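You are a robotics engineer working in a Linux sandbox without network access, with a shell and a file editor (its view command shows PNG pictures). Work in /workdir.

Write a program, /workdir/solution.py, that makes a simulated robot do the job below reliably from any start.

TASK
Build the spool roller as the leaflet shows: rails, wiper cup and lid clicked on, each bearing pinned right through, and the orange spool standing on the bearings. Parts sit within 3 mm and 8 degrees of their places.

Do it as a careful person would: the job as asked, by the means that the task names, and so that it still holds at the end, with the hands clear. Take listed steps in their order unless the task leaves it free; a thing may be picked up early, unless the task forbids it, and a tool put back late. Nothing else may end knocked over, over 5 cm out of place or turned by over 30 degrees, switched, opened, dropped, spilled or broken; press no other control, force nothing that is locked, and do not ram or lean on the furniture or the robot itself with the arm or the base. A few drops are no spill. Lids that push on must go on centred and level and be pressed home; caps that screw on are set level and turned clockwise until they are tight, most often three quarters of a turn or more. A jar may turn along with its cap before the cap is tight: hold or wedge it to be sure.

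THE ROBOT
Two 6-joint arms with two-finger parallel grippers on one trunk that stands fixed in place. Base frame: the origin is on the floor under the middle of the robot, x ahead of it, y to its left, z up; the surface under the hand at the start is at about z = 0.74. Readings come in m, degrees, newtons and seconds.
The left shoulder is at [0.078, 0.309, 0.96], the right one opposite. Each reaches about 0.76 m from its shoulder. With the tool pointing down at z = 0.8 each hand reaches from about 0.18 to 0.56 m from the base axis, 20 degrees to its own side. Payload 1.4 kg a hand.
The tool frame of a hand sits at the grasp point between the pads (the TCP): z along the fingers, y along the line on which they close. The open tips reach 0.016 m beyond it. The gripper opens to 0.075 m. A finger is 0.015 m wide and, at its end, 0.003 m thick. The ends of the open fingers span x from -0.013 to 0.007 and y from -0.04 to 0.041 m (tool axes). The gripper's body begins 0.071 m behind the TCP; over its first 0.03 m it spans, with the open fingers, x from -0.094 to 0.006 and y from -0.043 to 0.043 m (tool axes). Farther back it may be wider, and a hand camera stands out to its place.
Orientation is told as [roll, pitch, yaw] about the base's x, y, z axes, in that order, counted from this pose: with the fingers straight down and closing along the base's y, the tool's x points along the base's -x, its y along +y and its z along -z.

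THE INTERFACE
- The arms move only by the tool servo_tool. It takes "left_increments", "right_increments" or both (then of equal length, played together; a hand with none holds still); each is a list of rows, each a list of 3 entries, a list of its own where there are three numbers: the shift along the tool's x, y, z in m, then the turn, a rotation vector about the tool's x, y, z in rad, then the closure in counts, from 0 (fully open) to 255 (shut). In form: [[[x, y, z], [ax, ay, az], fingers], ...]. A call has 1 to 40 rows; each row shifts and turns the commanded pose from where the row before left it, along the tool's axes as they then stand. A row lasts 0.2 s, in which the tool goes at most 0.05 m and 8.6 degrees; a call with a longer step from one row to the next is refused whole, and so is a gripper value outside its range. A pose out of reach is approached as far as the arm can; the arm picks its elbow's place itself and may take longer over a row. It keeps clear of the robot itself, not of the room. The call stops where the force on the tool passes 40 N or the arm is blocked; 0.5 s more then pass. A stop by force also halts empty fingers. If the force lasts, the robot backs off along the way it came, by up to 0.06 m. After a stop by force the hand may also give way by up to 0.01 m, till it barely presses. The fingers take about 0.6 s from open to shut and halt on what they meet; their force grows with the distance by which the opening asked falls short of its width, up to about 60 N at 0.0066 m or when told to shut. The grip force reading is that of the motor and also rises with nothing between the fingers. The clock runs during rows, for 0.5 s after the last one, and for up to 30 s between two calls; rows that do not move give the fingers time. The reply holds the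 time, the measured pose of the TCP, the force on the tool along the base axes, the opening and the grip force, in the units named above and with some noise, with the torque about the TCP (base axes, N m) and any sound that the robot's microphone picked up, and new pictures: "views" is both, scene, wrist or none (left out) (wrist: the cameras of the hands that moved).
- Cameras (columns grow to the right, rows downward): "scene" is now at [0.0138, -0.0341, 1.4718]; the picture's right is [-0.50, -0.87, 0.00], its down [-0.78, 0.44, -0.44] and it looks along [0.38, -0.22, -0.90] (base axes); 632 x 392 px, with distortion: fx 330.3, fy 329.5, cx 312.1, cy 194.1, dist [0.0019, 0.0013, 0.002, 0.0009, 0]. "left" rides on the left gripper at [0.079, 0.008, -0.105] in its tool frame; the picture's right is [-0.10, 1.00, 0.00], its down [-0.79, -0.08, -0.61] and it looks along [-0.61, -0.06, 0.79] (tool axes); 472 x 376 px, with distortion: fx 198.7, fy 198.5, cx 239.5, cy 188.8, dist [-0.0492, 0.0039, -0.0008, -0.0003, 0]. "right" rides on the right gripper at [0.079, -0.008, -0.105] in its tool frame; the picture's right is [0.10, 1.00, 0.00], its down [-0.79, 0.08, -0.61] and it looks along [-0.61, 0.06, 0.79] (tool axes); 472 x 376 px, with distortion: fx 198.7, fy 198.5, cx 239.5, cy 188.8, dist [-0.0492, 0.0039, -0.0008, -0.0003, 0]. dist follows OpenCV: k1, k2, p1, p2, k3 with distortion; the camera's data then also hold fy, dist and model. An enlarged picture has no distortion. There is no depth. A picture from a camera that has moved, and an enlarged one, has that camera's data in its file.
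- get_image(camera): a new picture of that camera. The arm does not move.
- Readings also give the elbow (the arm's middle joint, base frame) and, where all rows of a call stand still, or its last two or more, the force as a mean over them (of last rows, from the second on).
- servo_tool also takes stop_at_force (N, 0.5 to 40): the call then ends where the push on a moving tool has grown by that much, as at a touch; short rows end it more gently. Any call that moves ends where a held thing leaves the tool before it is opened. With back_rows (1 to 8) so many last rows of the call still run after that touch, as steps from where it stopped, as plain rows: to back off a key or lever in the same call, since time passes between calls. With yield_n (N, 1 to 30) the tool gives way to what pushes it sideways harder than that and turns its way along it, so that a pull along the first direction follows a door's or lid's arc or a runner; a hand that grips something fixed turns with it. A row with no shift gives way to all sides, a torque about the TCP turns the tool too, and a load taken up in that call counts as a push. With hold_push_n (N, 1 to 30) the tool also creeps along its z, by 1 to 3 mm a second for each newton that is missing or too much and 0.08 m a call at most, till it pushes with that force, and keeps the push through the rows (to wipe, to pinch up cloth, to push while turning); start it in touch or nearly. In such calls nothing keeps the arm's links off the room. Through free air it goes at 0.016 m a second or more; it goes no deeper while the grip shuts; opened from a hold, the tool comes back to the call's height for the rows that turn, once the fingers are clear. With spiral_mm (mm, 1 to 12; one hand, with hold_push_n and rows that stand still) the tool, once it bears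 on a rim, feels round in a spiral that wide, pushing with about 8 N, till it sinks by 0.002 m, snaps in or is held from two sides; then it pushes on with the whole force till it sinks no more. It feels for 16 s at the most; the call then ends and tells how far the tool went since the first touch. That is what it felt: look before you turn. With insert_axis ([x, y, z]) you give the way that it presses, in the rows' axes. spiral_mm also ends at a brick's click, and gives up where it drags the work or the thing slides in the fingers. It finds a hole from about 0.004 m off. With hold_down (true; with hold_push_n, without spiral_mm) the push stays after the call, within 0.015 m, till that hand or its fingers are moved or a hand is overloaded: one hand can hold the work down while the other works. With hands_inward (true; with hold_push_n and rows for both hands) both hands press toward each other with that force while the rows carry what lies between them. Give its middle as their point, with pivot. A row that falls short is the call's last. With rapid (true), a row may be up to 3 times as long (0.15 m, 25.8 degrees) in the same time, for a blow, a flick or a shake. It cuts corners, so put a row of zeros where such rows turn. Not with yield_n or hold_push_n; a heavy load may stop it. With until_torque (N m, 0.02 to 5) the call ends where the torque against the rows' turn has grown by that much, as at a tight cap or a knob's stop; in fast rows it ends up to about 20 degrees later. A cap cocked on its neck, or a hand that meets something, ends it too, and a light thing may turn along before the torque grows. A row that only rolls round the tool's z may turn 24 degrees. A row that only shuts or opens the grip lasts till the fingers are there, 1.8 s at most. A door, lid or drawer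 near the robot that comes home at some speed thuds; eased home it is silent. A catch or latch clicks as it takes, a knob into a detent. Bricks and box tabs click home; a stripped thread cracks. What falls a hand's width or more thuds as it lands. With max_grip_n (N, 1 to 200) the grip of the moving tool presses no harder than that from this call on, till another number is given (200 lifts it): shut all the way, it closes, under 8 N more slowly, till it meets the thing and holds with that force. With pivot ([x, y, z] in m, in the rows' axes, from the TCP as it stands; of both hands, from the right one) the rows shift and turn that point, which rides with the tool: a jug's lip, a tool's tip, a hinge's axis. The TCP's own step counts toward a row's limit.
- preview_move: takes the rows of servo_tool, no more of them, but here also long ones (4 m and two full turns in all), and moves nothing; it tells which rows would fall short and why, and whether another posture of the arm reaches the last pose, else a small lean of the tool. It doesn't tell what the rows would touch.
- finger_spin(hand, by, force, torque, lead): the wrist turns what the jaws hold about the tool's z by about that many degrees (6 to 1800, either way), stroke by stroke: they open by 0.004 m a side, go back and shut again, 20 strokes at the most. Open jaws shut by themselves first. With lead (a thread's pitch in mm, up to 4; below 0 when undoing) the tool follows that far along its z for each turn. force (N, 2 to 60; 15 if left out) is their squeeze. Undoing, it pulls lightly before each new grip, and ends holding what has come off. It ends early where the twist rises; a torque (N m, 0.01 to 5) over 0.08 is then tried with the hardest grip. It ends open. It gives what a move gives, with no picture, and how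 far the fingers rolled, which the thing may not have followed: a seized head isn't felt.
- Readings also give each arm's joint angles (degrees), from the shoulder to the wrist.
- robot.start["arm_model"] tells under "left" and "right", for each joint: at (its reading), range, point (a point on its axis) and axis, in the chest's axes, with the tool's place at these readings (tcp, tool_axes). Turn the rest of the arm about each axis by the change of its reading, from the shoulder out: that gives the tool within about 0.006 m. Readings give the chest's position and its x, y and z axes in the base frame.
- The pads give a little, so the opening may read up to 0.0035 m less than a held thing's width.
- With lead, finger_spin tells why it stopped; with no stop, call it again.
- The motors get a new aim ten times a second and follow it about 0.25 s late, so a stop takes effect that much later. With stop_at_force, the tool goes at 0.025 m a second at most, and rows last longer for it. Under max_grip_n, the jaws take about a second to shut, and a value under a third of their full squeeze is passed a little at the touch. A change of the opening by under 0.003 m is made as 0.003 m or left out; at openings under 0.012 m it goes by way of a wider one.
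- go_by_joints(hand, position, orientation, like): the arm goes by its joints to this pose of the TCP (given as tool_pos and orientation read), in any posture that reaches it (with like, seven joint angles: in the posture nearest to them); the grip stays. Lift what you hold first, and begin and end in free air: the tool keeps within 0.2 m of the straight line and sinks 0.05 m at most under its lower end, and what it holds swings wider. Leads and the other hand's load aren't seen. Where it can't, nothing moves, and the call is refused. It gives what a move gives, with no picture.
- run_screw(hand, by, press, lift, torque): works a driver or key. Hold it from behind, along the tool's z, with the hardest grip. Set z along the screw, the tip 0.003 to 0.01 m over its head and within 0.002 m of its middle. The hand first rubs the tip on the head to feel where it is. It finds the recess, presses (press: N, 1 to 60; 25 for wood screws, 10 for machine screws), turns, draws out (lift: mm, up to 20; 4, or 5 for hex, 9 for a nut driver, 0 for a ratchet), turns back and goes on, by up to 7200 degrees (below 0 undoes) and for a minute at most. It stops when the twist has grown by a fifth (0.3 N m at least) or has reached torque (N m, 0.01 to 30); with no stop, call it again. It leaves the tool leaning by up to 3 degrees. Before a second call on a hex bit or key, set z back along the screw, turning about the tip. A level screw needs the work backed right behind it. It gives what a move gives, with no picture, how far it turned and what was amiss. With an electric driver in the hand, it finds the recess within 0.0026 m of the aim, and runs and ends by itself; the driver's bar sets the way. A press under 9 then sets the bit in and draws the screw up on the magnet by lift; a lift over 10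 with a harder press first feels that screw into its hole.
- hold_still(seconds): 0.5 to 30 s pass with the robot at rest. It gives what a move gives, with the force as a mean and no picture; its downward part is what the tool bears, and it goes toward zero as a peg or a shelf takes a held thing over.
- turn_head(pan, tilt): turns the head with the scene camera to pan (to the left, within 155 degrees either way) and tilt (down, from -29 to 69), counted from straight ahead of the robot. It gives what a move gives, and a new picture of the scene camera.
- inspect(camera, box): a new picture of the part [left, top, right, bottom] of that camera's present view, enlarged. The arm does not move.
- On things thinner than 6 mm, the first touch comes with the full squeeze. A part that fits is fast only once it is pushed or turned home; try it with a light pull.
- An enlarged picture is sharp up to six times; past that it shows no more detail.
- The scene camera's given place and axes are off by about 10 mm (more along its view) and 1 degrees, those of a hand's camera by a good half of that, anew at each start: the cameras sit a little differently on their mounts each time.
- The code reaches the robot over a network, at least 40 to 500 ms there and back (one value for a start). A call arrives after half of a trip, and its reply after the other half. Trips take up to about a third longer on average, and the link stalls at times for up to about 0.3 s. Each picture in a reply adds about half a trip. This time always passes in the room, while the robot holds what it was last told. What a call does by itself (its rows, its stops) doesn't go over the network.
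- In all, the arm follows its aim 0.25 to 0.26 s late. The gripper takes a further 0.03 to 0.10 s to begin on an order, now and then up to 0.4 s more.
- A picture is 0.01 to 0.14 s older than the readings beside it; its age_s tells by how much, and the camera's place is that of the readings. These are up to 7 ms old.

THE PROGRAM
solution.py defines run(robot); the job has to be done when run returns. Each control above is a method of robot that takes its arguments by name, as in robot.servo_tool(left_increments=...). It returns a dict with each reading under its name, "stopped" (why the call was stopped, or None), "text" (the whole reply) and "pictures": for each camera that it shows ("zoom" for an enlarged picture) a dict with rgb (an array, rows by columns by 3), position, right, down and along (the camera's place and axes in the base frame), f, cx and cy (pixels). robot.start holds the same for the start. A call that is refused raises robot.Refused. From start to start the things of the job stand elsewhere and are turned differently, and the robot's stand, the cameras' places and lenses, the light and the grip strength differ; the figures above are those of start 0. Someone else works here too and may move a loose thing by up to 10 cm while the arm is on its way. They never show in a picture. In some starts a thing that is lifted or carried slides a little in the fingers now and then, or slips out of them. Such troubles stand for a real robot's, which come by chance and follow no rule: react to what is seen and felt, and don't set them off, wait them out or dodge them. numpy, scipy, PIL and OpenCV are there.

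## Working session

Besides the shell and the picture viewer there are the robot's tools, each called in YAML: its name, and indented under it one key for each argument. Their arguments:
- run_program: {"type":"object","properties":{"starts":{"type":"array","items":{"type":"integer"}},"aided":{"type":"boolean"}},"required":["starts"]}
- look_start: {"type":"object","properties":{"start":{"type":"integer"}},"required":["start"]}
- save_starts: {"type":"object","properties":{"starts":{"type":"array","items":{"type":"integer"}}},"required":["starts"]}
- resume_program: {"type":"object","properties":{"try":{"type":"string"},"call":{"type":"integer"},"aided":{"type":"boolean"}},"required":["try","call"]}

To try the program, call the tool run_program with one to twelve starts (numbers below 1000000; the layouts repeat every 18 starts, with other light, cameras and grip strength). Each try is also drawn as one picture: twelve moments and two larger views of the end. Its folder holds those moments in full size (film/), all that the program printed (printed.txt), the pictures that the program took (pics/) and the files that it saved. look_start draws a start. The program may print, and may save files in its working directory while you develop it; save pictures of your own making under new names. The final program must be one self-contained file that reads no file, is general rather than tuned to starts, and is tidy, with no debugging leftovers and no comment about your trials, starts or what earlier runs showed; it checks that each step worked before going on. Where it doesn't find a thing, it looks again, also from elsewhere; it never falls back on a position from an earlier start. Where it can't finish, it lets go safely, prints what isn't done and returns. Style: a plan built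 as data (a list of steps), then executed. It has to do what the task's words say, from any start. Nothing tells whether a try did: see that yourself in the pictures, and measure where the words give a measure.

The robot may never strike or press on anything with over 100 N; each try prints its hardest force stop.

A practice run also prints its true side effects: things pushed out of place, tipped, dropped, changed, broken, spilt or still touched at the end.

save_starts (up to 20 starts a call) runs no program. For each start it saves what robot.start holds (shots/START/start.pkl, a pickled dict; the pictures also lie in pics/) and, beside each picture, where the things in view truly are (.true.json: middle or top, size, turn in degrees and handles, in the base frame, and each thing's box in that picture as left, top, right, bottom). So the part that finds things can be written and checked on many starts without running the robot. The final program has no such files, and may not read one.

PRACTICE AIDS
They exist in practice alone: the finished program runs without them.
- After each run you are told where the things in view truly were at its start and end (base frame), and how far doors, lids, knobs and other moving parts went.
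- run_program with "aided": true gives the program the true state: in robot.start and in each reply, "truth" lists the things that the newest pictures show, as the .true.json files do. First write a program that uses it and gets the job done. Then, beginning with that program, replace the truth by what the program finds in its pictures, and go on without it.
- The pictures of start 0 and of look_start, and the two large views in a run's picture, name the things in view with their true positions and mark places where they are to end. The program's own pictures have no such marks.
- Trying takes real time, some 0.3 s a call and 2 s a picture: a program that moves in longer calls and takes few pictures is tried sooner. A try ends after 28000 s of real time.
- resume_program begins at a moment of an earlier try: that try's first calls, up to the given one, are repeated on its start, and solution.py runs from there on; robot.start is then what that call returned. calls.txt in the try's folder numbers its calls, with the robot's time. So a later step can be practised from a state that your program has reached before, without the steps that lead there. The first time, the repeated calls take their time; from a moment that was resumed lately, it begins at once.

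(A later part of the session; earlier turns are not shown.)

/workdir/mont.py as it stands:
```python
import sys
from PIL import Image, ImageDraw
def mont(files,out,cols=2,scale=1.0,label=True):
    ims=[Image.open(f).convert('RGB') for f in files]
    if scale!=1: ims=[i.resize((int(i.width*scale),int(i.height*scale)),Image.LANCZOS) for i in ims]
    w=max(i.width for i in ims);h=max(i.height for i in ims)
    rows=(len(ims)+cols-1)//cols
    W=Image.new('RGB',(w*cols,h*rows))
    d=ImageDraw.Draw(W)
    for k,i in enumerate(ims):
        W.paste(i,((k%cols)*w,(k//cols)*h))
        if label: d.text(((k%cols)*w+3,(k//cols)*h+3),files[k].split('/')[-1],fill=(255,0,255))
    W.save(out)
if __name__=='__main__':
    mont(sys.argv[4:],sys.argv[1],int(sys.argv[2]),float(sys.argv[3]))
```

```bash
cd /workdir && cat src/p7*.py src/dbg.py build.py
```

```text
# ---------------------------------------------------------------- the job

WIDE, CLOSE = 1.3, 2.4      # enlargements of the hand cameras' pictures
SEEN = 0.42                 # the least share of a thing's edges that have to be found
ATTEMPTS = 7


class Bench:
    """What is known of the things on the bench."""

    def __init__(self):
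        self.origin = self.bounds = self.base = None
        self.fixtures, self.loose, self.built = [], [], {}

    def assembly(self):
        if self.base is None:
            return []
        return [(BASE.shape, self.base), *((seat.kind.shape, self.base @ T) for seat, T in self.built.items())]

    def bodies(self, but=None):
        return self.assembly() + self.fixtures + [part.body for part in self.loose if part is not but]

    def where(self, seat):
        return apply(self.base, seat.pose[:3, 3])

    def way_in(self, seat):
        return self.base[:3, :3] @ seat.way_in

    def refit_base(self, view, others, point, millimetres, degrees):
        """Follows the base plate, which is free to slide on the mat."""
        found = fit(view, self.assembly(), others, pose(p=point),
                    spread((millimetres, millimetres, 0.01), (0.01, 0.01, degrees)))
        if found.match > SEEN:
            self.base = found.change @ self.base
        return found.match > SEEN

    def find_base(self, view):
        """Looks for the base plate where it was last seen, and then all round there."""
        last = self.base
        for x, y in sorted(product(range(-105, 106, 35), repeat=2), key=lambda xy: np.hypot(*xy)):
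            T = moved(last, np.array((x, y, 0)) * MM)
            self.base = T
            if self.refit_base(view, [], T[:3, 3], 14, 8):
                return
        self.base = last
        raise Trouble("the base plate is not to be seen")

    def search(self, view, wanted, hiding):
        """Takes in the wanted parts that the view shows, and strikes them off the list."""
        bounds = self.bounds + [(-0.07, -0.1), (0.03, 0.15)]
        for find in find_parts(view, wanted, self.bodies() + hiding, bounds):
            log("  found", find.part.kind.name, find.part.middle / MM, "%.2f" % find.score, "z", find.part.pose[:3, 2])  #D
            wanted.remove(find.part.kind)
            self.fixtures += [holder for holder in find.holders
                              if not any(is_near(holder[1], T, 10, 360) for _, T in self.fixtures)]
            if find.part.kind is BASE:
                self.base = find.part.pose
            else:
                self.loose.append(find.part)


class Job:
    def __init__(self, robot):
        self.robot, self.bench = robot, Bench()
        self.arms = [Arm(robot, side) for side in SIDES]
        self.carry = None       # the carry whose part is in a hand

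    # ---- getting about

    def other(self, arm):
        return self.arms[arm is self.arms[0]]

    def load(self, arm):
        """What an arm holds, in its tool's frame."""
        return [(self.carry.part.kind.shape, self.carry.grip.hold)] if self.carry and self.carry.arm is arm else []

    def in_the_way(self, arm):
        """What rides in front of a hand's camera."""
        return [arm.hand(), *((shape, arm.pose @ hold) for shape, hold in self.load(arm))]

    def check_grip(self):
        if self.carry and self.carry.arm.gap < 0.45 * self.carry.grip.width:
            name, self.carry = self.carry.part.kind.name, None
            raise Trouble(f"the {name} has left the fingers")

    def travel(self, arm, T):
        for _ in range(2):
            arm.get_in_step()
            bodies = self.bench.bodies() + [self.other(arm).hand(True)]
            done = arm.follow(way_through_air(arm, T, self.load(arm), bodies))
            self.check_grip()
            if done:
                return
        raise Trouble("the arm was stopped on its way")

    def park(self, arm):
        T = pose(p=(0.26, 0.45 * SIDES[arm.side], TABLE + 0.22)) @ FINGERS_DOWN
        if not is_near(arm.pose, T, 30, 10):
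            self.travel(arm, T)

    def close_in(self, arm, choose, stand_off, measure):
        """Stands off from a chosen pose and measures there, until the choice stays the same."""
        last = None
        for _ in range(4):
            T = choose()[1]
            if T is None:
                raise Trouble("the hand has no room")
            if last is not None and is_near(last, T, 7, 11):
                return T
            self.travel(arm, stand_off(T))
            measure()
            last = T
        raise Trouble("the pictures do not agree")

    # ---- looking

    def look(self, arm, point, zoom=WIDE):
        view = arm.look(point, zoom)
        arm.take_bearings(view, self.bench.origin)
        return view

    def head_view(self, pan):
        bench = self.bench
        overview, view = bench_view(self.robot, pan)
        first = bench.origin is None
        T = locate_on_mat(view, np.zeros(2) if first else bench.origin, 0.04 if first else 0.015)
        if T is None:
            return None
        if first:
            bench.origin = (view.eye - T[:3, 3])[:2]
            T = moved(T, np.r_[bench.origin, 0])
        overview.T = view.T = T
        keep_head(view)  #D
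        if first:
            bench.bounds = mat_bounds(view)
            bench.fixtures.append(find_leaflet(overview, bench.bounds))
        return view

    def survey(self):
        """Finds the base plate and the parts that are still to be fitted: with the head's camera, and
        then with the hands' cameras if something is missing."""
        bench, based = self.bench, False
        for arm in self.arms:
            self.park(arm)
        wanted = [BASE] * (bench.base is None) + [seat.kind for seat in PLAN if seat not in bench.built]
        if self.carry:
            wanted.remove(self.carry.part.kind)
        bench.loose = []
        for pan in (0, 20, -20):
            view = self.head_view(pan)
            if view is not None:
                if BASE not in wanted and not based:
                    bench.find_base(view)
                bench.search(view, wanted, [])
                based = BASE not in wanted
            if based and not wanted:
                break
        if not based:
            raise Trouble("the base plate is not to be seen")
        for arm in self.arms:
            if not arm.sightings:
                self.calibrate(arm)
        for arm in self.arms:
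            for x, y in ((-120, 40), (40, 40), (-90, 170), (60, 170)):
                if wanted:
                    target = apply(bench.base, np.array((x, y * SIDES[arm.side], 0)) * MM)
                    self.travel(arm, vantage(arm, target, 150, (15, 0, 0), bench.bodies()))
                    bench.search(self.look(arm, target, 1.2), wanted, self.in_the_way(arm))
            self.park(arm)

    def calibrate(self, arm):
        """Learns where the hand's camera sits and how the arm's readings err."""
        arm.set_fingers(WIDE_OPEN)
        mounted = False
        for height, turned in ((160, (10, 0, 10)), (120, (8, -10, -35)), (110, (25, 10, 45))):
            self.travel(arm, vantage(arm, self.bench.base[:3, 3], height, turned, self.bench.bodies()))
            mounted = mounted or arm.find_fingers()
            if mounted:
                view = self.look(arm, apply(arm.pose, 0.11 * EZ))
                fit(view, self.bench.assembly(), [arm.hand()], self.bench.base, spread((3, 3, 0.01), (0.01, 0.01, 1)))  #D
        self.park(arm)
        if not arm.sightings:
            raise Trouble(f"the {arm.side} hand's camera cannot read the mat")

    def look_at_work(self, arm, point, zoom=WIDE, hiding=()):
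        view = self.look(arm, point, zoom)
        if self.load(arm):
            self.measure_load(view, 7, 3)
        if not self.bench.refit_base(view, [*self.in_the_way(arm), *hiding], point, 3, 2):
            raise Trouble("the work is not where it was")
        return view

    def measure_load(self, view, sinking, swinging):
        """Measures how the part sits in the fingers; it may have sunk (mm) and swung (degrees) in them."""
        carry, arm = self.carry, self.carry.arm
        down = unit(-arm.pose[2, :3] * (1, 0, 1))
        frame = arm.pose @ shift(z=8) @ pose(np.c_[np.cross(EY, down), EY, down])
        doubt = spread((1.5, 0.3, sinking), (0.4, swinging, 1.5 if carry.part.kind is PIN else 0.4))
        found = fit(view, self.in_the_way(arm)[1:], [arm.hand()], frame, doubt)
        if found.match < SEEN:
            raise Trouble(f"the {carry.part.kind.name} sits badly in the fingers")
        carry.grip = replace(carry.grip, hold=inv(arm.pose) @ found.change @ arm.pose @ carry.grip.hold)

    def find_socket(self):
        """Shows the underside of the held part to the other hand, and notes how its socket is turned."""
        carry, holder, viewer = self.carry, self.carry.arm, self.other(self.carry.arm)
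        spot = np.array((max(self.bench.bounds[0, 0] + 0.08, 0.34), 0, TABLE))
        shown, looking = meeting(holder, viewer, carry.grip.hold, spot, self.bench.bodies())
        viewer.set_fingers(WIDE_OPEN)
        self.travel(holder, shown)
        self.travel(viewer, looking)
        held = holder.pose @ carry.grip.hold
        view = viewer.look(held[:3, 3], 4.5)
        self.park(viewer)
        seen = fit(view, [(carry.part.kind.shape, held)], [holder.hand()], held, spread((5, 5, 7), (1, 1, 0.01))).change @ held
        socket, poses = socket_shape(), seen @ turn(EZ, range(0, 90, 2))
        support = edge_support(view, apply(poses, socket.points), socket.tangents @ np.swapaxes(poses[:, :3, :3], 1, 2), 3)
        seen = poses[support.argmax()]
        found = fit(view, [(socket, seen)], [], seen, spread((0.4, 0.4, 0.01), (0.01, 0.01, 4)))
        if found.match < SEEN:
            raise Trouble("the socket is not to be seen")
        R = (inv(held) @ found.change @ seen)[:2, :2]
        key = np.degrees(np.arctan2(R[1, 0] - R[0, 1], R[0, 0] + R[1, 1]))
        log("  key %.1f" % key, "support %.2f" % support.max())  #D
        carry.grip = replace(carry.grip, hold=carry.grip.hold @ turn(EZ, (key + 45) % 90 - 45))

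    def is_seated(self, arm, seat, place):
        """Whether a picture shows a part at its place on the work."""
        middle = apply(self.bench.base @ place, seat.kind.centre)
        for zoom in (WIDE if seat.kind.size > 0.1 else 1.8, CLOSE):
            view = self.look_at_work(arm, middle, zoom, [(seat.kind.shape, self.bench.base @ place)])
            T = self.bench.base @ place
            found = fit(view, [(seat.kind.shape, T)], self.bench.assembly() + [arm.hand()], pose(p=middle), spread(2, 2))
            off = apply(found.change, middle) - middle
            log("  seated?", seat.name, "match %.2f" % found.match, off / MM)  #D
            if found.match > SEEN and np.linalg.norm(off) < (2.5 + seat.play) * MM:
                return True
        return False

    # ---- taking and leaving

    def plan(self, seat):
        """The next carry towards a seat: straight there if that is easy, or else by way of a stop."""
        bench, best = self.bench, None
        parts = [part for part in bench.loose if part.kind is seat.kind]
        for stopping in (False, True):
            for part in parts if best is None or best.cost > 7 else ():
                bodies = bench.bodies(part)
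                spots = free_spots(self.arms, part, bench.bounds, bodies) if stopping else []
                carry = plan_carry(self.arms, part, seat, bench.base, spots, bodies)
                if carry and (best is None or carry.cost < best.cost):
                    best = carry
        if best is None:
            raise Trouble(f"no {seat.kind.name} " + ("can be reached" if parts else "is to be seen"))
        log("  plan", best.arm.side, "cost %.1f" % best.cost, best.part.middle / MM, "stop", None if best.stop is None else best.stop[:3, 3] / MM)  #D
        return best

    def pick(self, carry):
        arm, part, g, kind = carry.arm, carry.part, carry.grip, carry.part.kind
        others = self.bench.bodies(part)

        def measure():
            view = self.look(arm, part.middle, WIDE if kind.size > 0.1 else 1.8)
            near = [body for body in others if np.linalg.norm(body[1][:3, 3] - part.middle) < 0.13]
            found = fit(view, [part.body], near + [arm.hand()], pose(p=part.middle), spread((3, 3, 0.4), (0.4, 0.4, 4)))
            if found.match < SEEN:
                raise Trouble(f"the {kind.name} is not where it was")
            part.pose = found.change @ part.pose

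        self.park(self.other(arm))
        arm.set_fingers(g.width + 2 * SLACK)
        T = self.close_in(arm, lambda: best_pick(arm, kind, part.pose, g, others, kind.rolls),
                          lambda T: T @ shift(z=-LOOK_BACK), measure)
        arm.settle(T @ shift(z=-16), T[:3, 3], 1.8, 2)
        arm.settle(T, T[:3, 3], 1.0, 3)
        hold = moved(g.hold, apply(inv(arm.pose), T[:3, 3]) * (1, 0, 1))
        arm.set_fingers(0, kind.squeeze)
        log("  gripped gap %.1f" % arm.gap, "tilt %.0f" % angle(T[:3, 2], -EZ))  #D
        if not -3 - 5 * (kind.squeeze < 30) < arm.gap - g.width < 1.5:
            self.let_go(arm, g.width + 2 * SLACK)
            raise Trouble(f"the fingers did not get the {kind.name}")
        self.bench.loose.remove(part)
        self.carry, carry.grip = carry, replace(g, hold=hold)
        arm.move(moved(arm.pose, LIFT * MM * EZ))
        self.check_grip()

    def let_go(self, arm, gap):
        self.carry = None
        arm.set_fingers(gap)
        arm.move(arm.pose @ shift(z=-BACK_OFF))

    def set_down(self):
        """Leaves the held part at its carry's stop, or else at the handiest free spot."""
        carry, arm, part, kind = self.carry, self.carry.arm, self.carry.part, self.carry.part.kind
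        bodies, stop = self.bench.bodies(), carry.stop
        if stop is None or best_pick(arm, kind, stop, carry.grip, bodies)[1] is None:
            stop = min(stopping_places(kind, free_spots([arm], part, self.bench.bounds, bodies)),
                       key=lambda place: best_pick(arm, kind, place, carry.grip, bodies)[0])
        middle = apply(stop, kind.centre)
        self.park(self.other(arm))
        T = self.close_in(arm, lambda: best_pick(arm, kind, stop, carry.grip, bodies),
                          lambda T: moved(T, LIFT * MM * EZ), lambda: self.measure_load(self.look(arm, middle), 7, 3))
        arm.settle(moved(T, 5 * MM * EZ), middle, 2, 2)
        arm.press(T, -1.2 * EZ, middle, 3)
        self.check_grip()
        part.pose = moved(T @ carry.grip.hold, arm.miss(T, middle) * (MM, MM, 0))
        self.bench.loose.append(part)
        self.let_go(arm, carry.grip.width + 2 * SLACK)

    # ---- fitting

    def line_up(self, seat):
        """Brings the held part to the mouth of its seat; gives the tool's pose for the part being home."""
        bench, carry, arm = self.bench, self.carry, self.carry.arm
        T = self.close_in(arm, lambda: best_fitting(arm, seat, bench.base, carry.grip, bench.bodies()),
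                          lambda T: moved(T, seat.stand_off(bench.base)),
                          lambda: self.look_at_work(arm, self.bench.where(seat)))
        place, point = T @ carry.grip.hold, self.bench.where(seat)
        arm.settle(moved(T, -bench.way_in(seat) * (seat.travel + 4) * MM), point, 1.5, 2)
        self.check_grip()
        view = arm.look(point, 1.5 if seat.kind.size > 0.1 else CLOSE)
        self.measure_load(view, 4, 1.5)
        found = fit(view, bench.assembly(), self.in_the_way(arm), pose(p=point), spread((1, 1, 0.8), (0.2, 0.2, 0.3)))
        if found.match < SEEN:
            raise Trouble("the work is not where it was")
        arm.correct(view, found.change)
        return place @ inv(carry.grip.hold)

    def insert(self, seat, T):
        """Feeds the held part in, and presses it until it snaps if it has to; tells whether that worked."""
        arm, point, way = self.carry.arm, self.bench.where(seat), self.bench.way_in(seat)
        arm.heard, goal = "", 3 if seat.clicks else seat.let_go + 1.2
        left = arm.feed(T, point, way, seat.travel, goal, 4 * seat.keyed)
        self.check_grip()
        done = left < goal + 2
        if done and seat.clicks:
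            for force in range(5, HARDEST_PUSH + 1, 3):
                if "snap" in arm.heard or not arm.press(T, way * force, point, 2):
                    break
                log("   press", force, arm.miss(T, point), DBG["last"][arm.side + "_ft_force"])  #D
            done = "snap" in arm.heard
        if seat.clicks or not done:
            arm.press(arm.pose, 0 * way, point, 3)
        if not done:
            arm.move(moved(T, -way * (seat.travel + 8) * MM))
        log("  insert", seat.name, done, "left %.1f" % left, arm.heard)  #D
        return done

    def pinch(self, arm, seat, out):
        """Drives a started pin home between the fingertips, so that nothing pushes the rail over."""
        bench, home = self.bench, RAIL_WIDTH + PIN_HEAD
        for squeeze in (12, 12, 18):
            pin = bench.base @ seat.pose @ shift(z=-out)
            point = self.bench.where(seat)
            arm.set_fingers(home + out + 10)
            T = self.close_in(arm, lambda: best_pinch(arm, seat, bench.base, out, bench.bodies()),
                              lambda T: T @ shift(z=-18), lambda: self.look_at_work(arm, point, 1.8, [(PIN.shape, pin)]))
            arm.settle(T, point, (2, 2, 1), 3)
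            way = bench.way_in(seat)
            for left in (*np.arange(out, 0, -4), 0):
                aim = arm.aims_along([arm.joints_for(moved(T, way * (out - left) / 2 * MM))])[0]
                arm.set_fingers(home + left - 1, squeeze, aim)
                log("   pinch %.0f gap %.1f" % (left, arm.gap), arm.miss(T, point))  #D
            arm.set_fingers(0, squeeze)
            out = arm.gap - home
            log("  pinched", seat.name, "gap %.1f" % arm.gap, arm.heard)  #D
            self.let_go(arm, home + max(out, 0) + 8)
            if out < -5:
                raise Trouble("the pin has fallen out")
            if out < 1:
                return
        raise Trouble("the pin does not go home")

    def fit_on(self, seat):
        carry, arm, bench = self.carry, self.carry.arm, self.bench
        self.park(self.other(arm))
        if seat.keyed:
            self.find_socket()
        for _ in range(3):
            T = self.line_up(seat)
            if self.insert(seat, T):
                break
        else:
            raise Trouble(f"the {seat.kind.name} does not go in")
        place = inv(bench.base) @ T @ carry.grip.hold
        out = -arm.miss(T, self.bench.where(seat)) @ bench.way_in(seat)
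        self.let_go(arm, carry.grip.width + 2 * EASE)
        if seat.pinched:
            self.pinch(arm, seat, out)
        if not self.is_seated(arm, seat, place):
            raise Trouble(f"the {seat.kind.name} is not at its place")
        bench.built[seat] = place

    # ---- the steps

    def do(self, seat):
        """Carries out one step of the plan, looking about afresh after each mishap."""
        for attempt in range(ATTEMPTS):
            checkpoint(self, seat.name)  #D
            try:
                if attempt or self.bench.base is None:
                    self.survey()
                for _ in range(5):
                    if self.carry and (self.carry.stop is not None or self.carry.mishaps > 1):
                        self.set_down()
                    if self.carry is None:
                        self.pick(self.plan(seat))
                    if self.carry.stop is None:
                        self.fit_on(seat)
                        return True
            except (Trouble, self.robot.Refused) as trouble:
                print(f"{seat.name}: {trouble}")
                log("TROUBLE", seat.name, trouble)  #D
                if self.carry:
                    self.carry.mishaps += 1
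        return False

    def finish(self):
        """Leaves nothing in the fingers, and the hands clear of the bench."""
        for action in ([self.set_down] if self.carry else []) + [lambda arm=arm: self.park(arm) for arm in self.arms]:
            try:
                action()
            except (Trouble, self.robot.Refused) as trouble:
                print(f"while clearing up: {trouble}")


def run(robot):
    robot = Counted(robot)  #D
    job = Job(robot)
    for seat in PLAN:
        if not job.do(seat):
            break
    job.finish()
    missing = [seat.name for seat in PLAN if seat not in job.bench.built]
    print("Not done: " + ", ".join(missing) if missing else "The spool roller is built.")
    log("END", missing, "t", DBG["t"], "calls", DBG["calls"], "cpu %.0f" % time.process_time())  #D
import pickle, os, time
np.set_printoptions(precision=2, suppress=True, linewidth=200)
DBG = dict(out=None, n=0, views=[], moves=[], calls=0, tag='', t=0, fits=0, truth=None)
def log(*a):
    if DBG['out'] is None: DBG['out'] = open('log.txt', 'w')
    print(*a, file=DBG['out'], flush=True)
def log_reply(arm, reply):
    DBG['t'] = reply['time_s']; DBG['last'] = {k: v for k, v in reply.items() if k != 'pictures'}
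    DBG['moves'].append((arm.side, arm.aim.copy(), arm.q.copy(), reply[arm.side + '_ft_force'], arm.gap, DBG['tag']))
    extra = [l for l in reply['text'].split('\n') if l and not l.startswith(('left_', 'right_', 'left joints', 'right joints', 'chest', 'head', 'time_s', 'truth', 'stops so far'))]
    if extra or reply['stopped']: log('   !!', reply['time_s'], reply['stopped'], extra)
def keep_view(view, arm, reply):
    DBG['n'] += 1; view.n = DBG['n']; DBG['fits'] = 0
    if reply.get('truth'): DBG['truth'] = reply['truth']
    os.makedirs('v', exist_ok=True)
    side = getattr(arm, 'side', 'head')
    pickle.dump(dict(picture=reply['pictures']['zoom'], T=view.T.copy(), side=side, tag=DBG['tag'], tool=getattr(arm, 'pose', None), gap=getattr(arm, 'gap', None), truth=reply.get('truth')), open('v/%03d.pkl' % view.n, 'wb'))
    log('  view', view.n, side, DBG['tag'], 't', DBG['t'], 'call', DBG['calls'])
def overlay(view, bodies, others, im=None, colour=(0, 0, 255)):
    im = view.rgb[..., ::-1].copy() if im is None else im
    for a in view.pixels(visible_edges(view, bodies, others, 5)[0]): cv2.circle(im, tuple(np.round(a * 16).astype(int)), 8, colour, -1, cv2.LINE_AA, 4)
    return im
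def show_fit(view, bodies, others, frame, best):
    log('   fit match %.2f n %d surprise %.1f' % (best.match, best.count, best.surprise), untwist(inv(frame) @ best.change @ frame) / spread(1, 1))
    if not hasattr(view, 'n'): return
    view.drawn = overlay(view, [(s, best.change @ T) for s, T in bodies], others, getattr(view, 'drawn', None), [(0, 0, 255), (255, 0, 255), (0, 255, 255)][DBG['fits'] % 3])
    DBG['fits'] += 1
    cv2.imwrite('v/%03d.png' % view.n, view.drawn)
def save_view(view): cv2.imwrite('v/%03d.png' % view.n, getattr(view, 'drawn', view.rgb[..., ::-1]))
class Counted:
    def __init__(s, robot): s.robot = robot; s.start = robot.start; s.Refused = robot.Refused
    def __getattr__(s, name):
        if name in ('robot',) or name.startswith('__'): raise AttributeError(name)
        f = getattr(s.robot, name)
        def call(**kw):
            DBG['calls'] += 1
            return f(**kw)
        return call
    def __getstate__(s): return {}
def checkpoint(job, name):
    DBG['tag'] = name; log('==', name, 't', DBG['t'], 'call', DBG['calls'])
def keep_head(view):
    DBG['n'] += 1; os.makedirs('v', exist_ok=True); cv2.imwrite('v/%03d_head.png' % DBG['n'], view.rgb[..., ::-1]); log('  head view', DBG['n'])
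#!/usr/bin/env python3
"""build.py final | dev [tail.py] | lib  -> solution.py (lib -> dev/lib.py)"""
import sys, glob, re
mode = sys.argv[1]; src = ''.join(open(f).read() for f in sorted(glob.glob('/workdir/src/p[0-9]*.py')))
if mode == 'final':
    out = '\n'.join(l for l in src.split('\n') if not l.rstrip().endswith('#D')).rstrip() + '\n'
else:
    out = src + '\n' + open('/workdir/src/dbg.py').read() + ''.join('\n' + open(f).read() for f in sys.argv[2:])
compile(out, 'solution', 'exec')
open('/workdir/lib.py' if mode == 'lib' else '/workdir/solution.py', 'w').write(out)
```

```bash
cd /workdir && ls runs | tail -5; cat runs/028_start207/printed.txt | head -40; cat runs/028_start209/printed.txt | head -40; cat dev/feeds.py; nproc; free -g
```

```text
025_start191
026_start2
027_start2
028_start207
028_start209
near left pin: the pin does not go home
far right pin: no pin is to be seen
far right pin: the arm was stopped
far right pin: no pin is to be seen
far right pin: no pin is to be seen
far right pin: no pin is to be seen
far right pin: the pin is not where it was
far right pin: no pin is to be seen
Not done: far right pin, near right pin, wiper cup, felt plug, wiper lid, spool
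far right bearing: the pictures do not agree
near right bearing: the fingers did not get the bearing
near right bearing: the fingers did not get the bearing
near right bearing: the arm was stopped on its way
near right bearing: it found no way there; nothing moved
near right bearing: it found no way there; nothing moved
near right bearing: it found no way there; nothing moved
near right bearing: it found no way there; nothing moved
while clearing up: it found no way there; nothing moved
Not done: near right bearing, far left pin, near left pin, far right pin, near right pin, wiper cup, felt plug, wiper lid, spool
import sys,re,glob
for f in sys.argv[1:]:
    tr=[]; side=''
    for l in open(f+'/log.txt'):
        m=re.match(r'  view \d+ (\w)',l)
        if m: side=m.group(1)
        m=re.match(r'   feed left (\S+) \[(.*?)\]',l)
        if m:
            v=list(map(float,m.group(2).split())); k=min(range(3),key=lambda i:abs(v[i])); tr.append((float(m.group(1)),v))
        m=re.match(r'  insert (.*) (True|False)',l)
        if m:
            idx=(0,2) if 'pin' in m.group(1) else (0,1)
            print(f[-3:],side,m.group(1).split()[-1][:4],m.group(2)[0],' '.join('%.1f(%.1f,%.1f)'%(a,v[idx[0]],v[idx[1]]) for a,v in tr)); tr=[]
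2
               total        used        free      shared  buff/cache   available
Mem:               3           0           3           0           0           3
Swap:              0           0           0
```

```bash
cd /workdir && python3 dev/feeds.py runs/028_start207 | head -120
```

```text
207 l rail T 13.3(0.2,-0.4) 9.0(-0.8,0.1) 5.6(-0.1,0.1) 3.5(0.2,0.5) 2.6(0.2,0.4)
207 r rail T 11.6(-0.5,1.7) 9.7(-1.0,-0.6) 9.2(-1.0,-0.9) 8.3(-0.4,-0.2) 5.0(-0.4,-0.2) 1.1(0.1,-0.1)
207 l bear T 30.4(0.1,-0.5) 29.1(0.3,-0.5) 25.6(-0.3,-1.0) 26.1(-0.1,-0.9) 24.3(0.2,-1.2) 19.5(0.1,-0.8) 16.2(-1.3,0.4) 16.4(0.3,-0.5) 15.7(0.6,-0.3) 15.5(0.4,-0.5) 15.5(0.7,-0.4) 15.2(0.6,-0.3) 15.2(0.6,-0.3) 15.3(0.5,-0.3) 15.1(0.6,-0.2)
207 l bear T 27.0(-0.2,-0.2) 22.6(-1.0,0.5) 19.9(0.1,0.1) 19.4(0.1,0.3) 14.0(-0.1,0.1)
207 l bear T 27.6(-0.4,0.1) 24.4(-0.2,-0.5) 21.8(-0.4,0.5) 19.7(0.6,-1.0) 15.4(-0.3,0.0) 15.3(-0.2,0.2) 14.9(-0.2,0.2)
207 l bear T 26.7(1.3,1.3) 26.1(1.6,0.3) 24.7(1.1,0.6) 23.0(-0.1,1.0) 21.3(-0.3,0.9) 18.2(-0.2,0.8) 17.4(0.8,-0.2) 14.4(-1.0,0.7)
207 l pin T 26.7(1.6,-0.3) 26.1(0.3,0.1) 23.7(0.5,-0.6) 22.3(-0.0,-0.1) 20.5(-0.9,0.7) 20.5(-1.1,0.3) 14.8(-0.7,0.1) 14.3(-0.9,0.1) 14.0(-1.0,0.3)
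207 l pin T 25.3(1.6,-3.7) 26.0(-0.8,-2.7) 26.6(-2.8,-2.1) 25.8(-1.3,-0.7) 25.3(-0.2,0.4) 24.0(0.6,1.9) 24.0(0.4,2.2) 23.7(0.4,1.7) 23.0(-0.5,-0.3) 22.5(-0.3,0.1) 21.5(-1.0,0.2) 18.1(-1.2,0.6) 15.8(-1.2,0.2) 14.6(-1.3,0.6) 14.5(-1.3,0.5) 11.9(-1.2,0.2)
207 l pin T 33.7(2.8,-5.4) 33.7(1.0,-5.6) 32.5(-0.7,-5.7) 32.5(-1.6,-5.4) 32.6(-3.0,-4.5) 32.5(-3.2,-1.8) 32.4(-2.8,-0.6) 32.4(-3.1,-0.7) 32.3(-2.7,-0.5) 32.3(-1.2,0.7) 18.7(6.8,4.3) 15.5(5.9,4.6) 15.2(5.4,4.6) 15.2(5.1,4.7) 15.0(5.0,4.3) 15.0(4.9,4.1) 14.5(4.6,3.7) 14.2(4.2,3.4) 14.0(4.0,3.0)
207 r pin F 26.6(0.1,-1.5) 25.1(-0.2,-1.3) 24.8(0.5,-0.6) 25.0(0.0,-0.8) 24.8(0.6,-0.1) 24.6(0.5,0.2) 24.3(0.8,0.2) 23.8(0.1,-2.1)
207 r pin T 27.0(-1.0,-3.6) 25.4(0.5,-0.1) 24.0(1.5,1.8) 23.0(0.8,1.4) 21.9(-0.2,-0.3) 21.6(-0.1,-0.7) 18.3(1.3,-0.1) 15.4(1.0,-0.2) 15.3(0.8,-0.2) 10.7(0.9,-0.2)
```

```bash
cd /workdir && grep -v "^   mat\|^   bold\|^   learn\|^     \|   way\|  found" runs/028_start209/log.txt | sed -n 1,200p | cut -c1-170
```

```text
== left rail t 0 call 0
  head view 1
   fit match 0.66 n 178 surprise 8.6 [19.67 80.    0.   -0.01 -0.01  4.36]
   fit match 0.62 n 178 surprise 1.6 [24.08  3.53  0.   -0.   -0.    2.47]
   fit match 0.62 n 178 surprise 8.0 [ 24.35 -75.77   0.    -0.01  -0.     2.5 ]
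   fit match 0.44 n 178 surprise 4.1 [ 19.28 -49.12   0.    -0.     0.     4.2 ]
  leaflet [0.66, 0.62, 0.62, 0.44]
   fit match 0.85 n 518 surprise 2.0 [-3.44  0.6  -0.05 -0.    0.03 -0.02]
   fit match 0.90 n 458 surprise 0.5 [-1.07  0.35 -0.    0.   -0.03 -3.27]
   fit match 0.41 n 304 surprise 1.6 [-0.38 -2.82  0.    0.    0.02 -3.26]
   fit match 0.70 n 275 surprise 0.4 [-0.52  0.39 -0.   -0.   -0.02 -3.27]
   fit match 0.91 n 459 surprise 0.3 [-0.21  0.76 -0.   -0.01 -0.    2.91]
   fit match 0.44 n 277 surprise 1.0 [ 0.4  -2.09  0.    0.    0.01  2.9 ]
   fit match 0.69 n 275 surprise 0.4 [-0.86 -0.01  0.   -0.   -0.    2.93]
   fit match 0.90 n 845 surprise 2.3 [-3.11 -0.46 -0.03  0.17  0.    0.04]
   fit match 0.90 n 850 surprise 3.4 [-0.2  -0.13 -0.02  0.15 -0.01 10.01]
   fit match 0.79 n 214 surprise 0.1 [-0.56  0.01  0.    0.    0.   -0.  ]
   fit match 0.37 n 187 surprise 0.1 [-0.35  0.64 -0.    0.   -0.    0.44]
   fit match 0.84 n 88 surprise 0.0 [-0.14 -0.03 -0.    0.   -0.01 -0.17]
   fit match 0.70 n 101 surprise 0.0 [-0.3  -0.07  0.   -0.    0.02  0.  ]
   fit match 0.38 n 98 surprise 0.7 [ 1.3  -1.03  0.    0.   -0.    2.95]
   fit match 0.81 n 124 surprise 0.0 [-0.24 -0.07  0.   -0.    0.02  0.  ]
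   fit match 0.38 n 214 surprise 0.1 [-0.65  0.09  0.   -0.   -0.   -0.  ]
   fit match 0.24 n 142 surprise 0.2 [-0.13 -0.35 -0.    0.   -0.    2.77]
   fit match 0.64 n 88 surprise 0.2 [-1.12  0.32 -0.   -0.   -0.   -0.18]
   fit match 0.70 n 100 surprise 0.1 [-0.7  0.1  0.   0.   0.  -0. ]
   fit match 0.38 n 131 surprise 0.7 [0.88 0.33 0.   0.   0.   4.4 ]
   fit match 0.60 n 124 surprise 0.2 [-1.14  0.25 -0.    0.   -0.   -0.  ]
   fit match 0.80 n 48 surprise 1.1 [-2.52 -0.64 -0.01  0.01 -0.   -0.  ]
   fit match 0.43 n 60 surprise 0.1 [-0.24  0.21 -0.   -0.    0.    1.49]
   fit match 0.30 n 79 surprise 1.1 [ 1.14  0.8   0.   -0.   -0.    5.28]
   fit match 0.57 n 122 surprise 1.0 [-0.7   0.06 -0.    0.    0.    5.7 ]
   fit match 0.69 n 79 surprise 0.2 [-0.89 -0.45 -0.   -0.   -0.    0.53]
   fit match 0.40 n 118 surprise 0.1 [-0.46  0.64 -0.    0.   -0.    0.15]
   fit match 0.23 n 75 surprise 0.1 [ 0.03  0.54  0.    0.   -0.   -1.45]
   fit match 0.59 n 112 surprise 0.9 [-2.33  0.11 -0.01  0.    0.    0.83]
   fit match 0.68 n 79 surprise 0.2 [-0.7  -0.74 -0.    0.   -0.   -0.16]
   fit match 0.38 n 118 surprise 0.1 [-0.7   0.24 -0.    0.   -0.    0.34]
   fit match 0.27 n 79 surprise 0.9 [ 0.93 -0.21  0.   -0.   -0.    5.35]
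   fit match 0.56 n 113 surprise 0.7 [-2.12 -0.15 -0.01  0.01 -0.   -0.29]
   fit match 0.69 n 81 surprise 0.2 [-0.65 -0.71 -0.   -0.    0.   -0.35]
   fit match 0.43 n 118 surprise 0.0 [-0.29 -0.4  -0.    0.   -0.   -0.07]
   fit match 0.69 n 80 surprise 0.2 [-0.63 -0.78 -0.    0.   -0.   -0.41]
   fit match 0.44 n 154 surprise 0.1 [-0.91  0.22 -0.    0.   -0.    0.3 ]
   fit match 0.29 n 81 surprise 0.2 [ 0.39  0.09  0.    0.    0.   -2.4 ]
   fit match 0.56 n 117 surprise 1.0 [-2.44 -0.55 -0.01  0.   -0.   -0.26]
  view 2 left left rail t 38.6 call 21
   fit match 0.91 n 312 surprise 0.6 [-0.34 -1.42 -4.16 -0.01  0.03  0.1 ]
  view 3 left left rail t 38.6 call 22
   fit match 0.81 n 308 surprise 0.0 [ 0.15 -0.09 -0.    0.    0.    0.09]
  view 4 left left rail t 41.8 call 24
   fit match 0.79 n 283 surprise 43.6 [ 0.03 19.8  -0.    0.    0.    0.07]
  view 5 left left rail t 45.9 call 26
   fit match 0.77 n 383 surprise 0.0 [ 0.16 -0.19 -0.    0.   -0.    0.01]
  view 6 right left rail t 65.2 call 31
   fit match 0.89 n 301 surprise 5.1 [  0.42   3.02 -12.59  -0.29   0.08   0.14]
  view 7 right left rail t 65.2 call 32
   fit match 0.74 n 306 surprise 0.0 [-0.02 -0.15  0.    0.   -0.    0.01]
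  view 8 right left rail t 68.3 call 34
   fit match 0.77 n 341 surprise 0.0 [ 0.11 -0.19 -0.   -0.   -0.    0.06]
  view 9 right left rail t 72.3 call 36
   fit match 0.87 n 392 surprise 0.0 [-0.   -0.14  0.    0.   -0.    0.03]
  plan right cost 0.1 [ 413.51 -151.1   757.75] stop None
  view 10 right left rail t 96.5 call 42
   fit match 0.90 n 378 surprise 0.1 [ 0.08 -0.01 -0.05  0.08  0.02 -0.06]
   settle [1.73 1.22 0.53]
   settle [-0.58  0.14 -1.48]
   settle [-0.04  0.05  1.27]
   settle [0.07 0.1  0.27]
  gripped gap 19.9 tilt 0
  view 11 right left rail t 106.7 call 50
   fit match 0.85 n 301 surprise 0.1 [ 0.31 -0.06 -0.09 -0.07  0.31  0.  ]
   fit match 0.90 n 165 surprise 0.0 [ 0.07 -0.06 -0.    0.   -0.   -0.01]
   settle [1.81 0.48 0.35]
   settle [-0.06 -0.67 -2.36]
  view 12 right left rail t 109.8 call 54
   fit match 0.85 n 453 surprise 0.0 [ 0.01  0.01 -0.19 -0.02 -0.01 -0.04]
   fit match 0.92 n 186 surprise 0.1 [ 0.08 -0.17  0.12  0.01 -0.03 -0.08]
   feed left 10.9 [-0.34 -0.5   0.  ] lag 0.0 rot [-0.12  0.24 -0.18]
   feed left 10.4 [-0.39 -0.35  0.  ] lag 2.0 rot [-0.13  0.23 -0.14]
   feed left 6.6 [-0.65  0.49  0.  ] lag 0.6 rot [-0.03 -0.17  0.16]
   feed left 6.1 [-0.35  0.55  0.  ] lag 2.6 rot [-0.02 -0.26  0.07]
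   feed left 1.8 [-0.42  0.57  0.  ] lag 0.9 rot [-0.23  0.13  0.2 ]
   press 5 [-0.23  0.25  1.14] [6.4, 4.9, 6.9]
   press 8 [-0.35  0.32  0.86] [5.8, 3.4, 8.6]
   press 11 [-0.41  0.21  0.69] [4.7, 3.5, 9.7]
   press 14 [-0.36 -0.08  0.18] [3.1, 1.5, 12.6]
   !! 119.8 None ['heard: snap']
   press 17 [-0.84 -0.04 -1.23] [-1.9, -2.3, 15.1]
  insert left rail True left 1.8 snap
  view 13 right left rail t 123.4 call 67
   fit match 0.90 n 167 surprise 0.0 [ 0.04 -0.   -0.    0.   -0.    0.01]
   fit match 0.89 n 369 surprise 0.0 [-0.05  0.18  0.01  0.37 -0.    0.11]
  seated? left rail match 0.89 [-0.05  0.18  0.01]
== right rail t 123.4 call 67
  plan right cost 0.1 [ 267.75 -157.18  757.75] stop None
  view 14 right right rail t 131.7 call 70
   fit match 0.86 n 384 surprise 0.1 [-0.09  0.12 -0.01  0.04  0.08 -0.06]
   settle [-0.61 -0.5   0.59]
   settle [ 0.15 -0.33  0.29]
  gripped gap 19.9 tilt 0
  view 15 right right rail t 144.2 call 76
   fit match 0.82 n 301 surprise 0.4 [ 0.58 -0.07 -0.24 -0.13 -0.16  0.12]
   fit match 0.87 n 419 surprise 0.0 [ 0.    0.24 -0.   -0.   -0.    0.13]
   settle [ 2.66 -0.09  0.4 ]
   settle [ 2.4  -0.24 -0.4 ]
  view 16 right right rail t 147.2 call 80
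   fit match 0.86 n 450 surprise 0.0 [ 0.01 -0.   -0.19 -0.04 -0.    0.01]
   fit match 0.93 n 513 surprise 0.8 [-0.36  0.09  0.6   0.03 -0.06 -0.01]
   feed left 10.2 [-0.32 -1.15  0.  ] lag 0.0 rot [ 0.09  0.17 -0.22]
   feed left 10.1 [-0.66 -0.93  0.  ] lag 0.1 rot [ 0.05  0.27 -0.13]
   feed left 10.1 [-0.72 -0.18  0.  ] lag 0.4 rot [ 0.15  0.17 -0.03]
   feed left 9.4 [ 2.76  0.3  -0.  ] lag 2.3 rot [-0.03 -0.72 -0.14]
   feed left 8.9 [ 1.86  1.12 -0.  ] lag 4.3 rot [-0.03 -0.72 -0.04]
   feed left 9.0 [ 1.68  1.67 -0.  ] lag 6.9 rot [ 0.07 -0.52  0.06]
   feed left 8.8 [ 1.07  1.8  -0.  ] lag 9.2 rot [ 0.27 -0.52  0.32]
   feed left 8.7 [ 1.08  2.03 -0.  ] lag 11.6 rot [ 0.26 -0.42  0.26]
  insert right rail False left 8.7 
  view 17 right right rail t 162.2 call 91
   fit match 0.86 n 304 surprise 0.0 [-0.04 -0.02  0.21 -0.03  0.02 -0.02]
   fit match 0.90 n 411 surprise 0.0 [-0.04 -0.06  0.   -0.   -0.   -0.02]
   settle [1.94 2.39 3.89]
   settle [-1.65  0.36 -1.84]
  view 18 right right rail t 165.3 call 95
   fit match 0.85 n 452 surprise 0.0 [ 0.01  0.02 -0.16 -0.02  0.01 -0.03]
   fit match 0.92 n 507 surprise 0.5 [ 0.43  0.12  0.    0.05 -0.08 -0.07]
   feed left 11.4 [-1.71 -0.23  0.  ] lag 0.0 rot [ 0.01 -0.    0.02]
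   feed left 11.5 [-0.84 -0.61  0.  ] lag 0.0 rot [ 0.09 -0.08  0.03]
   feed left 10.8 [ 0.22  0.01 -0.  ] lag 0.0 rot [ 0.09 -0.08  0.02]
   feed left 9.7 [ 0.08 -0.24 -0.  ] lag 1.4 rot [-0.01  0.02  0.02]
   feed left 7.5 [ 1.01  0.29 -0.  ] lag 1.7 rot [ 0.09 -0.17 -0.  ]
   feed left 5.7 [ 0.56  0.18 -0.  ] lag 2.4 rot [ 0.09 -0.07  0.03]
   feed left 1.3 [-0.24 -0.65  0.  ] lag 0.5 rot [-0.21  0.22 -0.08]
   press 5 [ 0.05 -0.58  0.08] [1.0, 0.9, 5.3]
   press 8 [ 0.07 -0.51  0.1 ] [3.7, 1.8, 6.8]
   press 11 [ 0.13 -0.27 -0.51] [0.8, 0.1, 11.7]
   press 14 [ 0.37 -0.57 -0.69] [3.9, 3.1, 13.9]
   !! 175.3 None ['heard: snap']
   press 17 [ 0.25 -0.54 -1.98] [-4.3, -2.5, 16.4]
  insert right rail True left 1.3 snap
  view 19 right right rail t 179.1 call 110
   fit match 0.88 n 438 surprise 0.0 [ 0.03 -0.13  0.   -0.   -0.   -0.01]
   fit match 0.89 n 359 surprise 0.0 [ 0.01  0.03  0.09  0.29 -0.02 -0.03]
  seated? right rail match 0.89 [0.01 0.03 0.09]
== far left bearing t 179.1 call 110
  plan left cost 0.3 [410.55  87.83 757.99] stop None
  view 20 left far left bearing t 198.7 call 115
   fit match 0.75 n 176 surprise 0.4 [ 0.6  -0.53 -0.01 -0.09  0.   -2.05]
   settle [ 0.61  0.21 -0.1 ]
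   settle [ 0.22 -0.8   1.52]
   settle [ 0.2  -0.82 -0.07]
  gripped gap 8.4 tilt 0
  view 21 left far left bearing t 210.8 call 122
   fit match 0.70 n 76 surprise 0.6 [ 0.51 -0.19  0.87  0.04  0.24 -0.06]
   fit match 0.92 n 738 surprise 0.0 [-0.02 -0.18  0.   -0.    0.   -0.07]
   settle [-1.26  0.4  -1.86]
   settle [-0.67 -0.11 -2.86]
  view 22 left far left bearing t 213.9 call 126
   fit match 0.71 n 197 surprise 1.7 [-1.08  0.29 -0.8  -0.14 -0.14  0.13]
   fit match 0.94 n 896 surprise 18.9 [-0.02 -0.08  3.36 -0.2  -0.06 -0.11]
   feed left 25.3 [ 1.55 -0.83 -0.  ] lag 0.0 rot [ 0.56 -0.2   0.04]
   feed left 23.2 [ 0.41 -0.15 -0.  ] lag 0.0 rot [ 0.63  0.12 -0.15]
   feed left 17.3 [-1.49  0.32  0.  ] lag 0.0 rot [ 0.53  0.42 -0.14]
   feed left 15.7 [-1.29  0.41  0.  ] lag 0.9 rot [ 0.43  0.23 -0.25]
   feed left 13.7 [ 0.03 -0.07 -0.  ] lag 0.4 rot [-0.05 -0.08  0.03]
  insert far left bearing True left 13.7 
  view 23 left far left bearing t 220.2 call 133
   fit match 0.94 n 981 surprise 0.0 [-0.03 -0.02  0.   -0.    0.    0.04]
   fit match 0.90 n 215 surprise 1.6 [-0.73 -0.84 -0.14 -2.28 -0.   -0.09]
  seated? far left bearing match 0.90 [-0.73 -0.84 -0.14]
== near left bearing t 220.2 call 133
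  plan left cost 0.3 [347.82  87.78 757.99] stop None
  view 24 left near left bearing t 228.8 call 136
   fit match 0.78 n 183 surprise 0.2 [-0.98 -0.28 -0.03 -0.07  0.   -0.21]
   settle [ 0.21 -0.03  1.71]
   settle [ 0.09  0.38 -0.28]
  gripped gap 8.6 tilt 0
  view 25 left near left bearing t 240.1 call 142
   fit match 0.83 n 67 surprise 0.1 [ 0.03 -0.06  0.38  0.07  0.01  0.  ]
   fit match 0.87 n 538 surprise 0.0 [ 0.3   0.01 -0.    0.   -0.   -0.06]
   settle [-0.03 -1.3   0.34]
  view 26 left near left bearing t 241.7 call 144
   fit match 0.72 n 200 surprise 0.4 [-0.13  0.14 -0.07  0.12 -0.02  0.13]
   fit match 0.91 n 822 surprise 0.5 [ 0.19 -0.17  0.02 -0.04 -0.11  0.06]
   feed left 28.4 [-0.17 -1.11  0.  ] lag 0.0 rot [-0.31 -0.05 -0.19]
   feed left 26.8 [-0.7   0.14  0.  ] lag 0.0 rot [ 0.05  0.05 -0.13]
   feed left 25.2 [-0.62 -0.28  0.  ] lag 0.0 rot [ 0.05  0.15 -0.11]
   feed left 24.3 [-0.26 -0.63  0.  ] lag 1.7 rot [-0.05  0.05 -0.13]
   feed left 24.1 [-0.19 -0.67  0.  ] lag 3.9 rot [-0.15 -0.05 -0.16]
   feed left 24.0 [ 0.06 -0.99  0.  ] lag 6.4 rot [-0.05  0.05 -0.06]
   feed left 23.8 [-0.08 -0.9   0.  ] lag 8.6 rot [-0.25 -0.16  0.02]
   feed left 23.9 [-0.21 -1.06  0.  ] lag 11.3 rot [-0.44 -0.26 -0.  ]
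  insert near left bearing False left 23.9 
  view 27 left near left bearing t 257.2 call 155
   fit match 0.79 n 67 surprise 0.1 [ 0.06 -0.07  0.15  0.04  0.03  0.  ]
   fit match 0.88 n 561 surprise 0.0 [-0.02 -0.01 -0.   -0.   -0.    0.02]
   settle [ 1.18 -1.22  1.16]
   settle [-0.38  0.32 -1.58]
  view 28 left near left bearing t 260.3 call 159
   fit match 0.75 n 200 surprise 0.1 [-0.04  0.09 -0.24 -0.08 -0.01 -0.01]
```

```bash
cd /workdir && grep -v "^   mat\|^   bold\|^   learn\|^     \|   way\|  found\|   feed\|   settle" runs/028_start209/log.txt | awk '/== far right bearing/{p=1} p' | sed -n 1,60p | cut -c1-170; grep -A12 "view 4 left" runs/028_start209/log.txt
```

```text
== far right bearing t 270.2 call 171
  plan right cost 0.4 [283.53  87.64 757.99] stop None
  view 30 right far right bearing t 293.1 call 177
   fit match 0.81 n 180 surprise 0.2 [-0.4   0.16 -0.05  0.11  0.    0.93]
  gripped gap 8.6 tilt 0
  view 31 right far right bearing t 303.5 call 183
   fit match 0.69 n 96 surprise 0.4 [ 0.19  0.16 -0.47 -0.08  0.08  0.05]
   fit match 0.86 n 773 surprise 0.0 [-0.33  0.19  0.    0.    0.   -0.07]
  view 32 right far right bearing t 306.9 call 187
   fit match 0.72 n 223 surprise 5.2 [ 0.07 -0.64 -0.11 -0.07  0.01 -0.33]
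   fit match 0.83 n 953 surprise 1.0 [-0.31  0.17  0.56  0.12 -0.03  0.03]
  insert far right bearing False left 23.9 
  view 33 right far right bearing t 322.1 call 198
   fit match 0.64 n 123 surprise 9.5 [ 1.08 -0.46 17.7   0.13  0.36 -0.12]
   fit match 0.87 n 718 surprise 0.0 [0.02 0.03 0.   0.   0.   0.01]
  view 34 right far right bearing t 323.8 call 200
   fit match 0.69 n 146 surprise 3.2 [ 0.92  0.24  8.93 -0.21  1.43  0.04]
   fit match 0.85 n 656 surprise 0.0 [ 0.04 -0.03  0.    0.    0.   -0.04]
  view 35 right far right bearing t 325.2 call 202
   fit match 0.66 n 96 surprise 18.2 [ -1.07   0.42 -25.92  -0.45  -2.22   0.17]
   fit match 0.86 n 596 surprise 0.0 [ 0.08 -0.06  0.    0.    0.   -0.02]
  view 36 right far right bearing t 326.9 call 204
   fit match 0.68 n 129 surprise 16.0 [ 0.7  -0.7  22.2   0.2   0.23 -0.11]
   fit match 0.87 n 746 surprise 0.0 [-0.08  0.08  0.    0.    0.    0.07]
TROUBLE far right bearing the pictures do not agree
== far right bearing t 326.9 call 204
  head view 37
   fit match 0.77 n 1568 surprise 0.0 [ 0.13 -0.09 -0.    0.   -0.    0.03]
   fit match 0.16 n 849 surprise 1.3 [ 0.26 -2.68  0.01  0.02 -0.01  1.72]
   fit match 0.79 n 214 surprise 0.0 [-0.5   0.06  0.    0.    0.   -0.  ]
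   fit match 0.48 n 130 surprise 2.5 [-2.04 -1.55 -0.    0.   -0.   -7.17]
   fit match 0.86 n 89 surprise 0.1 [-0.7  -0.01 -0.    0.   -0.01 -0.69]
   fit match 0.71 n 101 surprise 0.0 [-0.17  0.02  0.   -0.    0.01  0.  ]
   fit match 0.47 n 98 surprise 0.2 [-0.59  0.93 -0.   -0.    0.   -0.27]
   fit match 0.81 n 124 surprise 0.0 [-0.22 -0.   -0.    0.    0.02  0.  ]
   fit match 0.37 n 214 surprise 0.1 [-0.6   0.12  0.   -0.   -0.   -0.  ]
   fit match 0.23 n 188 surprise 0.6 [-0.22  0.21 -0.    0.   -0.    4.39]
   fit match 0.64 n 88 surprise 0.2 [-1.09  0.36 -0.   -0.   -0.   -0.73]
   fit match 0.71 n 100 surprise 0.1 [-0.67  0.14  0.    0.   -0.   -0.  ]
   fit match 0.42 n 131 surprise 0.2 [-0.23  0.21 -0.   -0.    0.    2.69]
   fit match 0.61 n 124 surprise 0.1 [-0.59  0.27 -0.   -0.   -0.   -0.  ]
   fit match 0.80 n 48 surprise 1.3 [-2.69 -0.79 -0.01  0.   -0.    0.  ]
   fit match 0.41 n 59 surprise 1.0 [-1.87 -0.7  -0.01  0.   -0.   -3.38]
   fit match 0.32 n 77 surprise 1.8 [ 2.07 -2.66  0.    0.    0.   -0.73]
   fit match 0.36 n 112 surprise 3.7 [-1.94 -3.64 -0.01  0.    0.   -5.8 ]
   fit match 0.28 n 80 surprise 2.7 [-3.29 -2.46 -0.01 -0.   -0.    0.9 ]
   fit match 0.31 n 112 surprise 2.3 [-1.05 -3.25 -0.01  0.    0.   -4.04]
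   fit match 0.27 n 79 surprise 0.8 [-1.4  -1.56 -0.01 -0.   -0.    2.11]
   fit match 0.33 n 113 surprise 1.4 [-0.5  -2.59 -0.01 -0.   -0.   -3.23]
   fit match 0.24 n 78 surprise 0.3 [-0.95  0.49 -0.    0.    0.   -2.4 ]
   fit match 0.31 n 72 surprise 1.5 [ 0.17 -3.06 -0.    0.   -0.    0.  ]
   fit match 0.34 n 136 surprise 1.9 [-0.18 -2.09 -0.   -0.   -0.   -6.46]
  head view 38
   fit match 0.87 n 841 surprise 1.6 [-0.2   1.33 -0.01  0.23  0.    0.05]
   fit match 0.10 n 952 surprise 0.1 [ 0.25 -0.57  0.   -0.01  0.02 -0.26]
   fit match 0.43 n 112 surprise 5.9 [-2.13  5.71 -0.   -0.   -0.   -0.22]
   fit match 0.24 n 79 surprise 2.7 [-1.5  -3.55 -0.01 -0.   -0.    3.32]
   fit match 0.33 n 73 surprise 0.3 [ 0.98 -0.98  0.    0.    0.    0.  ]
   fit match 0.33 n 112 surprise 0.5 [-0.21  0.88  0.   -0.   -0.    3.46]
   fit match 0.30 n 79 surprise 1.0 [-1.48 -1.25 -0.01 -0.   -0.    3.96]
  view 4 left left rail t 41.8 call 24
   mat 199 inl 0.89 sd [0.09 0.09 0.06] d [ 1.22  0.16 -0.3 ]
   bold [-5.  -5.   5.7 -5.  -5. ]
   bold [-4.7 -5.  -5.   0.7 -2.5]
   learn left local [11.09  0.96 -1.53 -0.01 -0.09 -0.03]
   fit match 0.79 n 283 surprise 43.6 [ 0.03 19.8  -0.    0.    0.    0.07]
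   way rise (0, 0) spare 10.0 15
  view 5 left left rail t 45.9 call 26
   mat 198 inl 0.90 sd [0.07 0.07 0.09] d [ 7.39 -3.83  2.05]
   bold [-4.5 -5.   5.1 -5.  -5. ]
   bold [-4.4 -5.   2.6  0.4 -3.6]
   learn left local [ 0.98 -0.94 -0.05  0.   -0.02  0.36]
   fit match 0.77 n 383 surprise 0.0 [ 0.16 -0.19 -0.    0.   -0.    0.01]
```

```bash
cd /workdir && python3 mont.py /tmp/m.png 3 1 runs/028_start209/v/{004,031,032,033,034,035}.png
```

```text
(no output)
```

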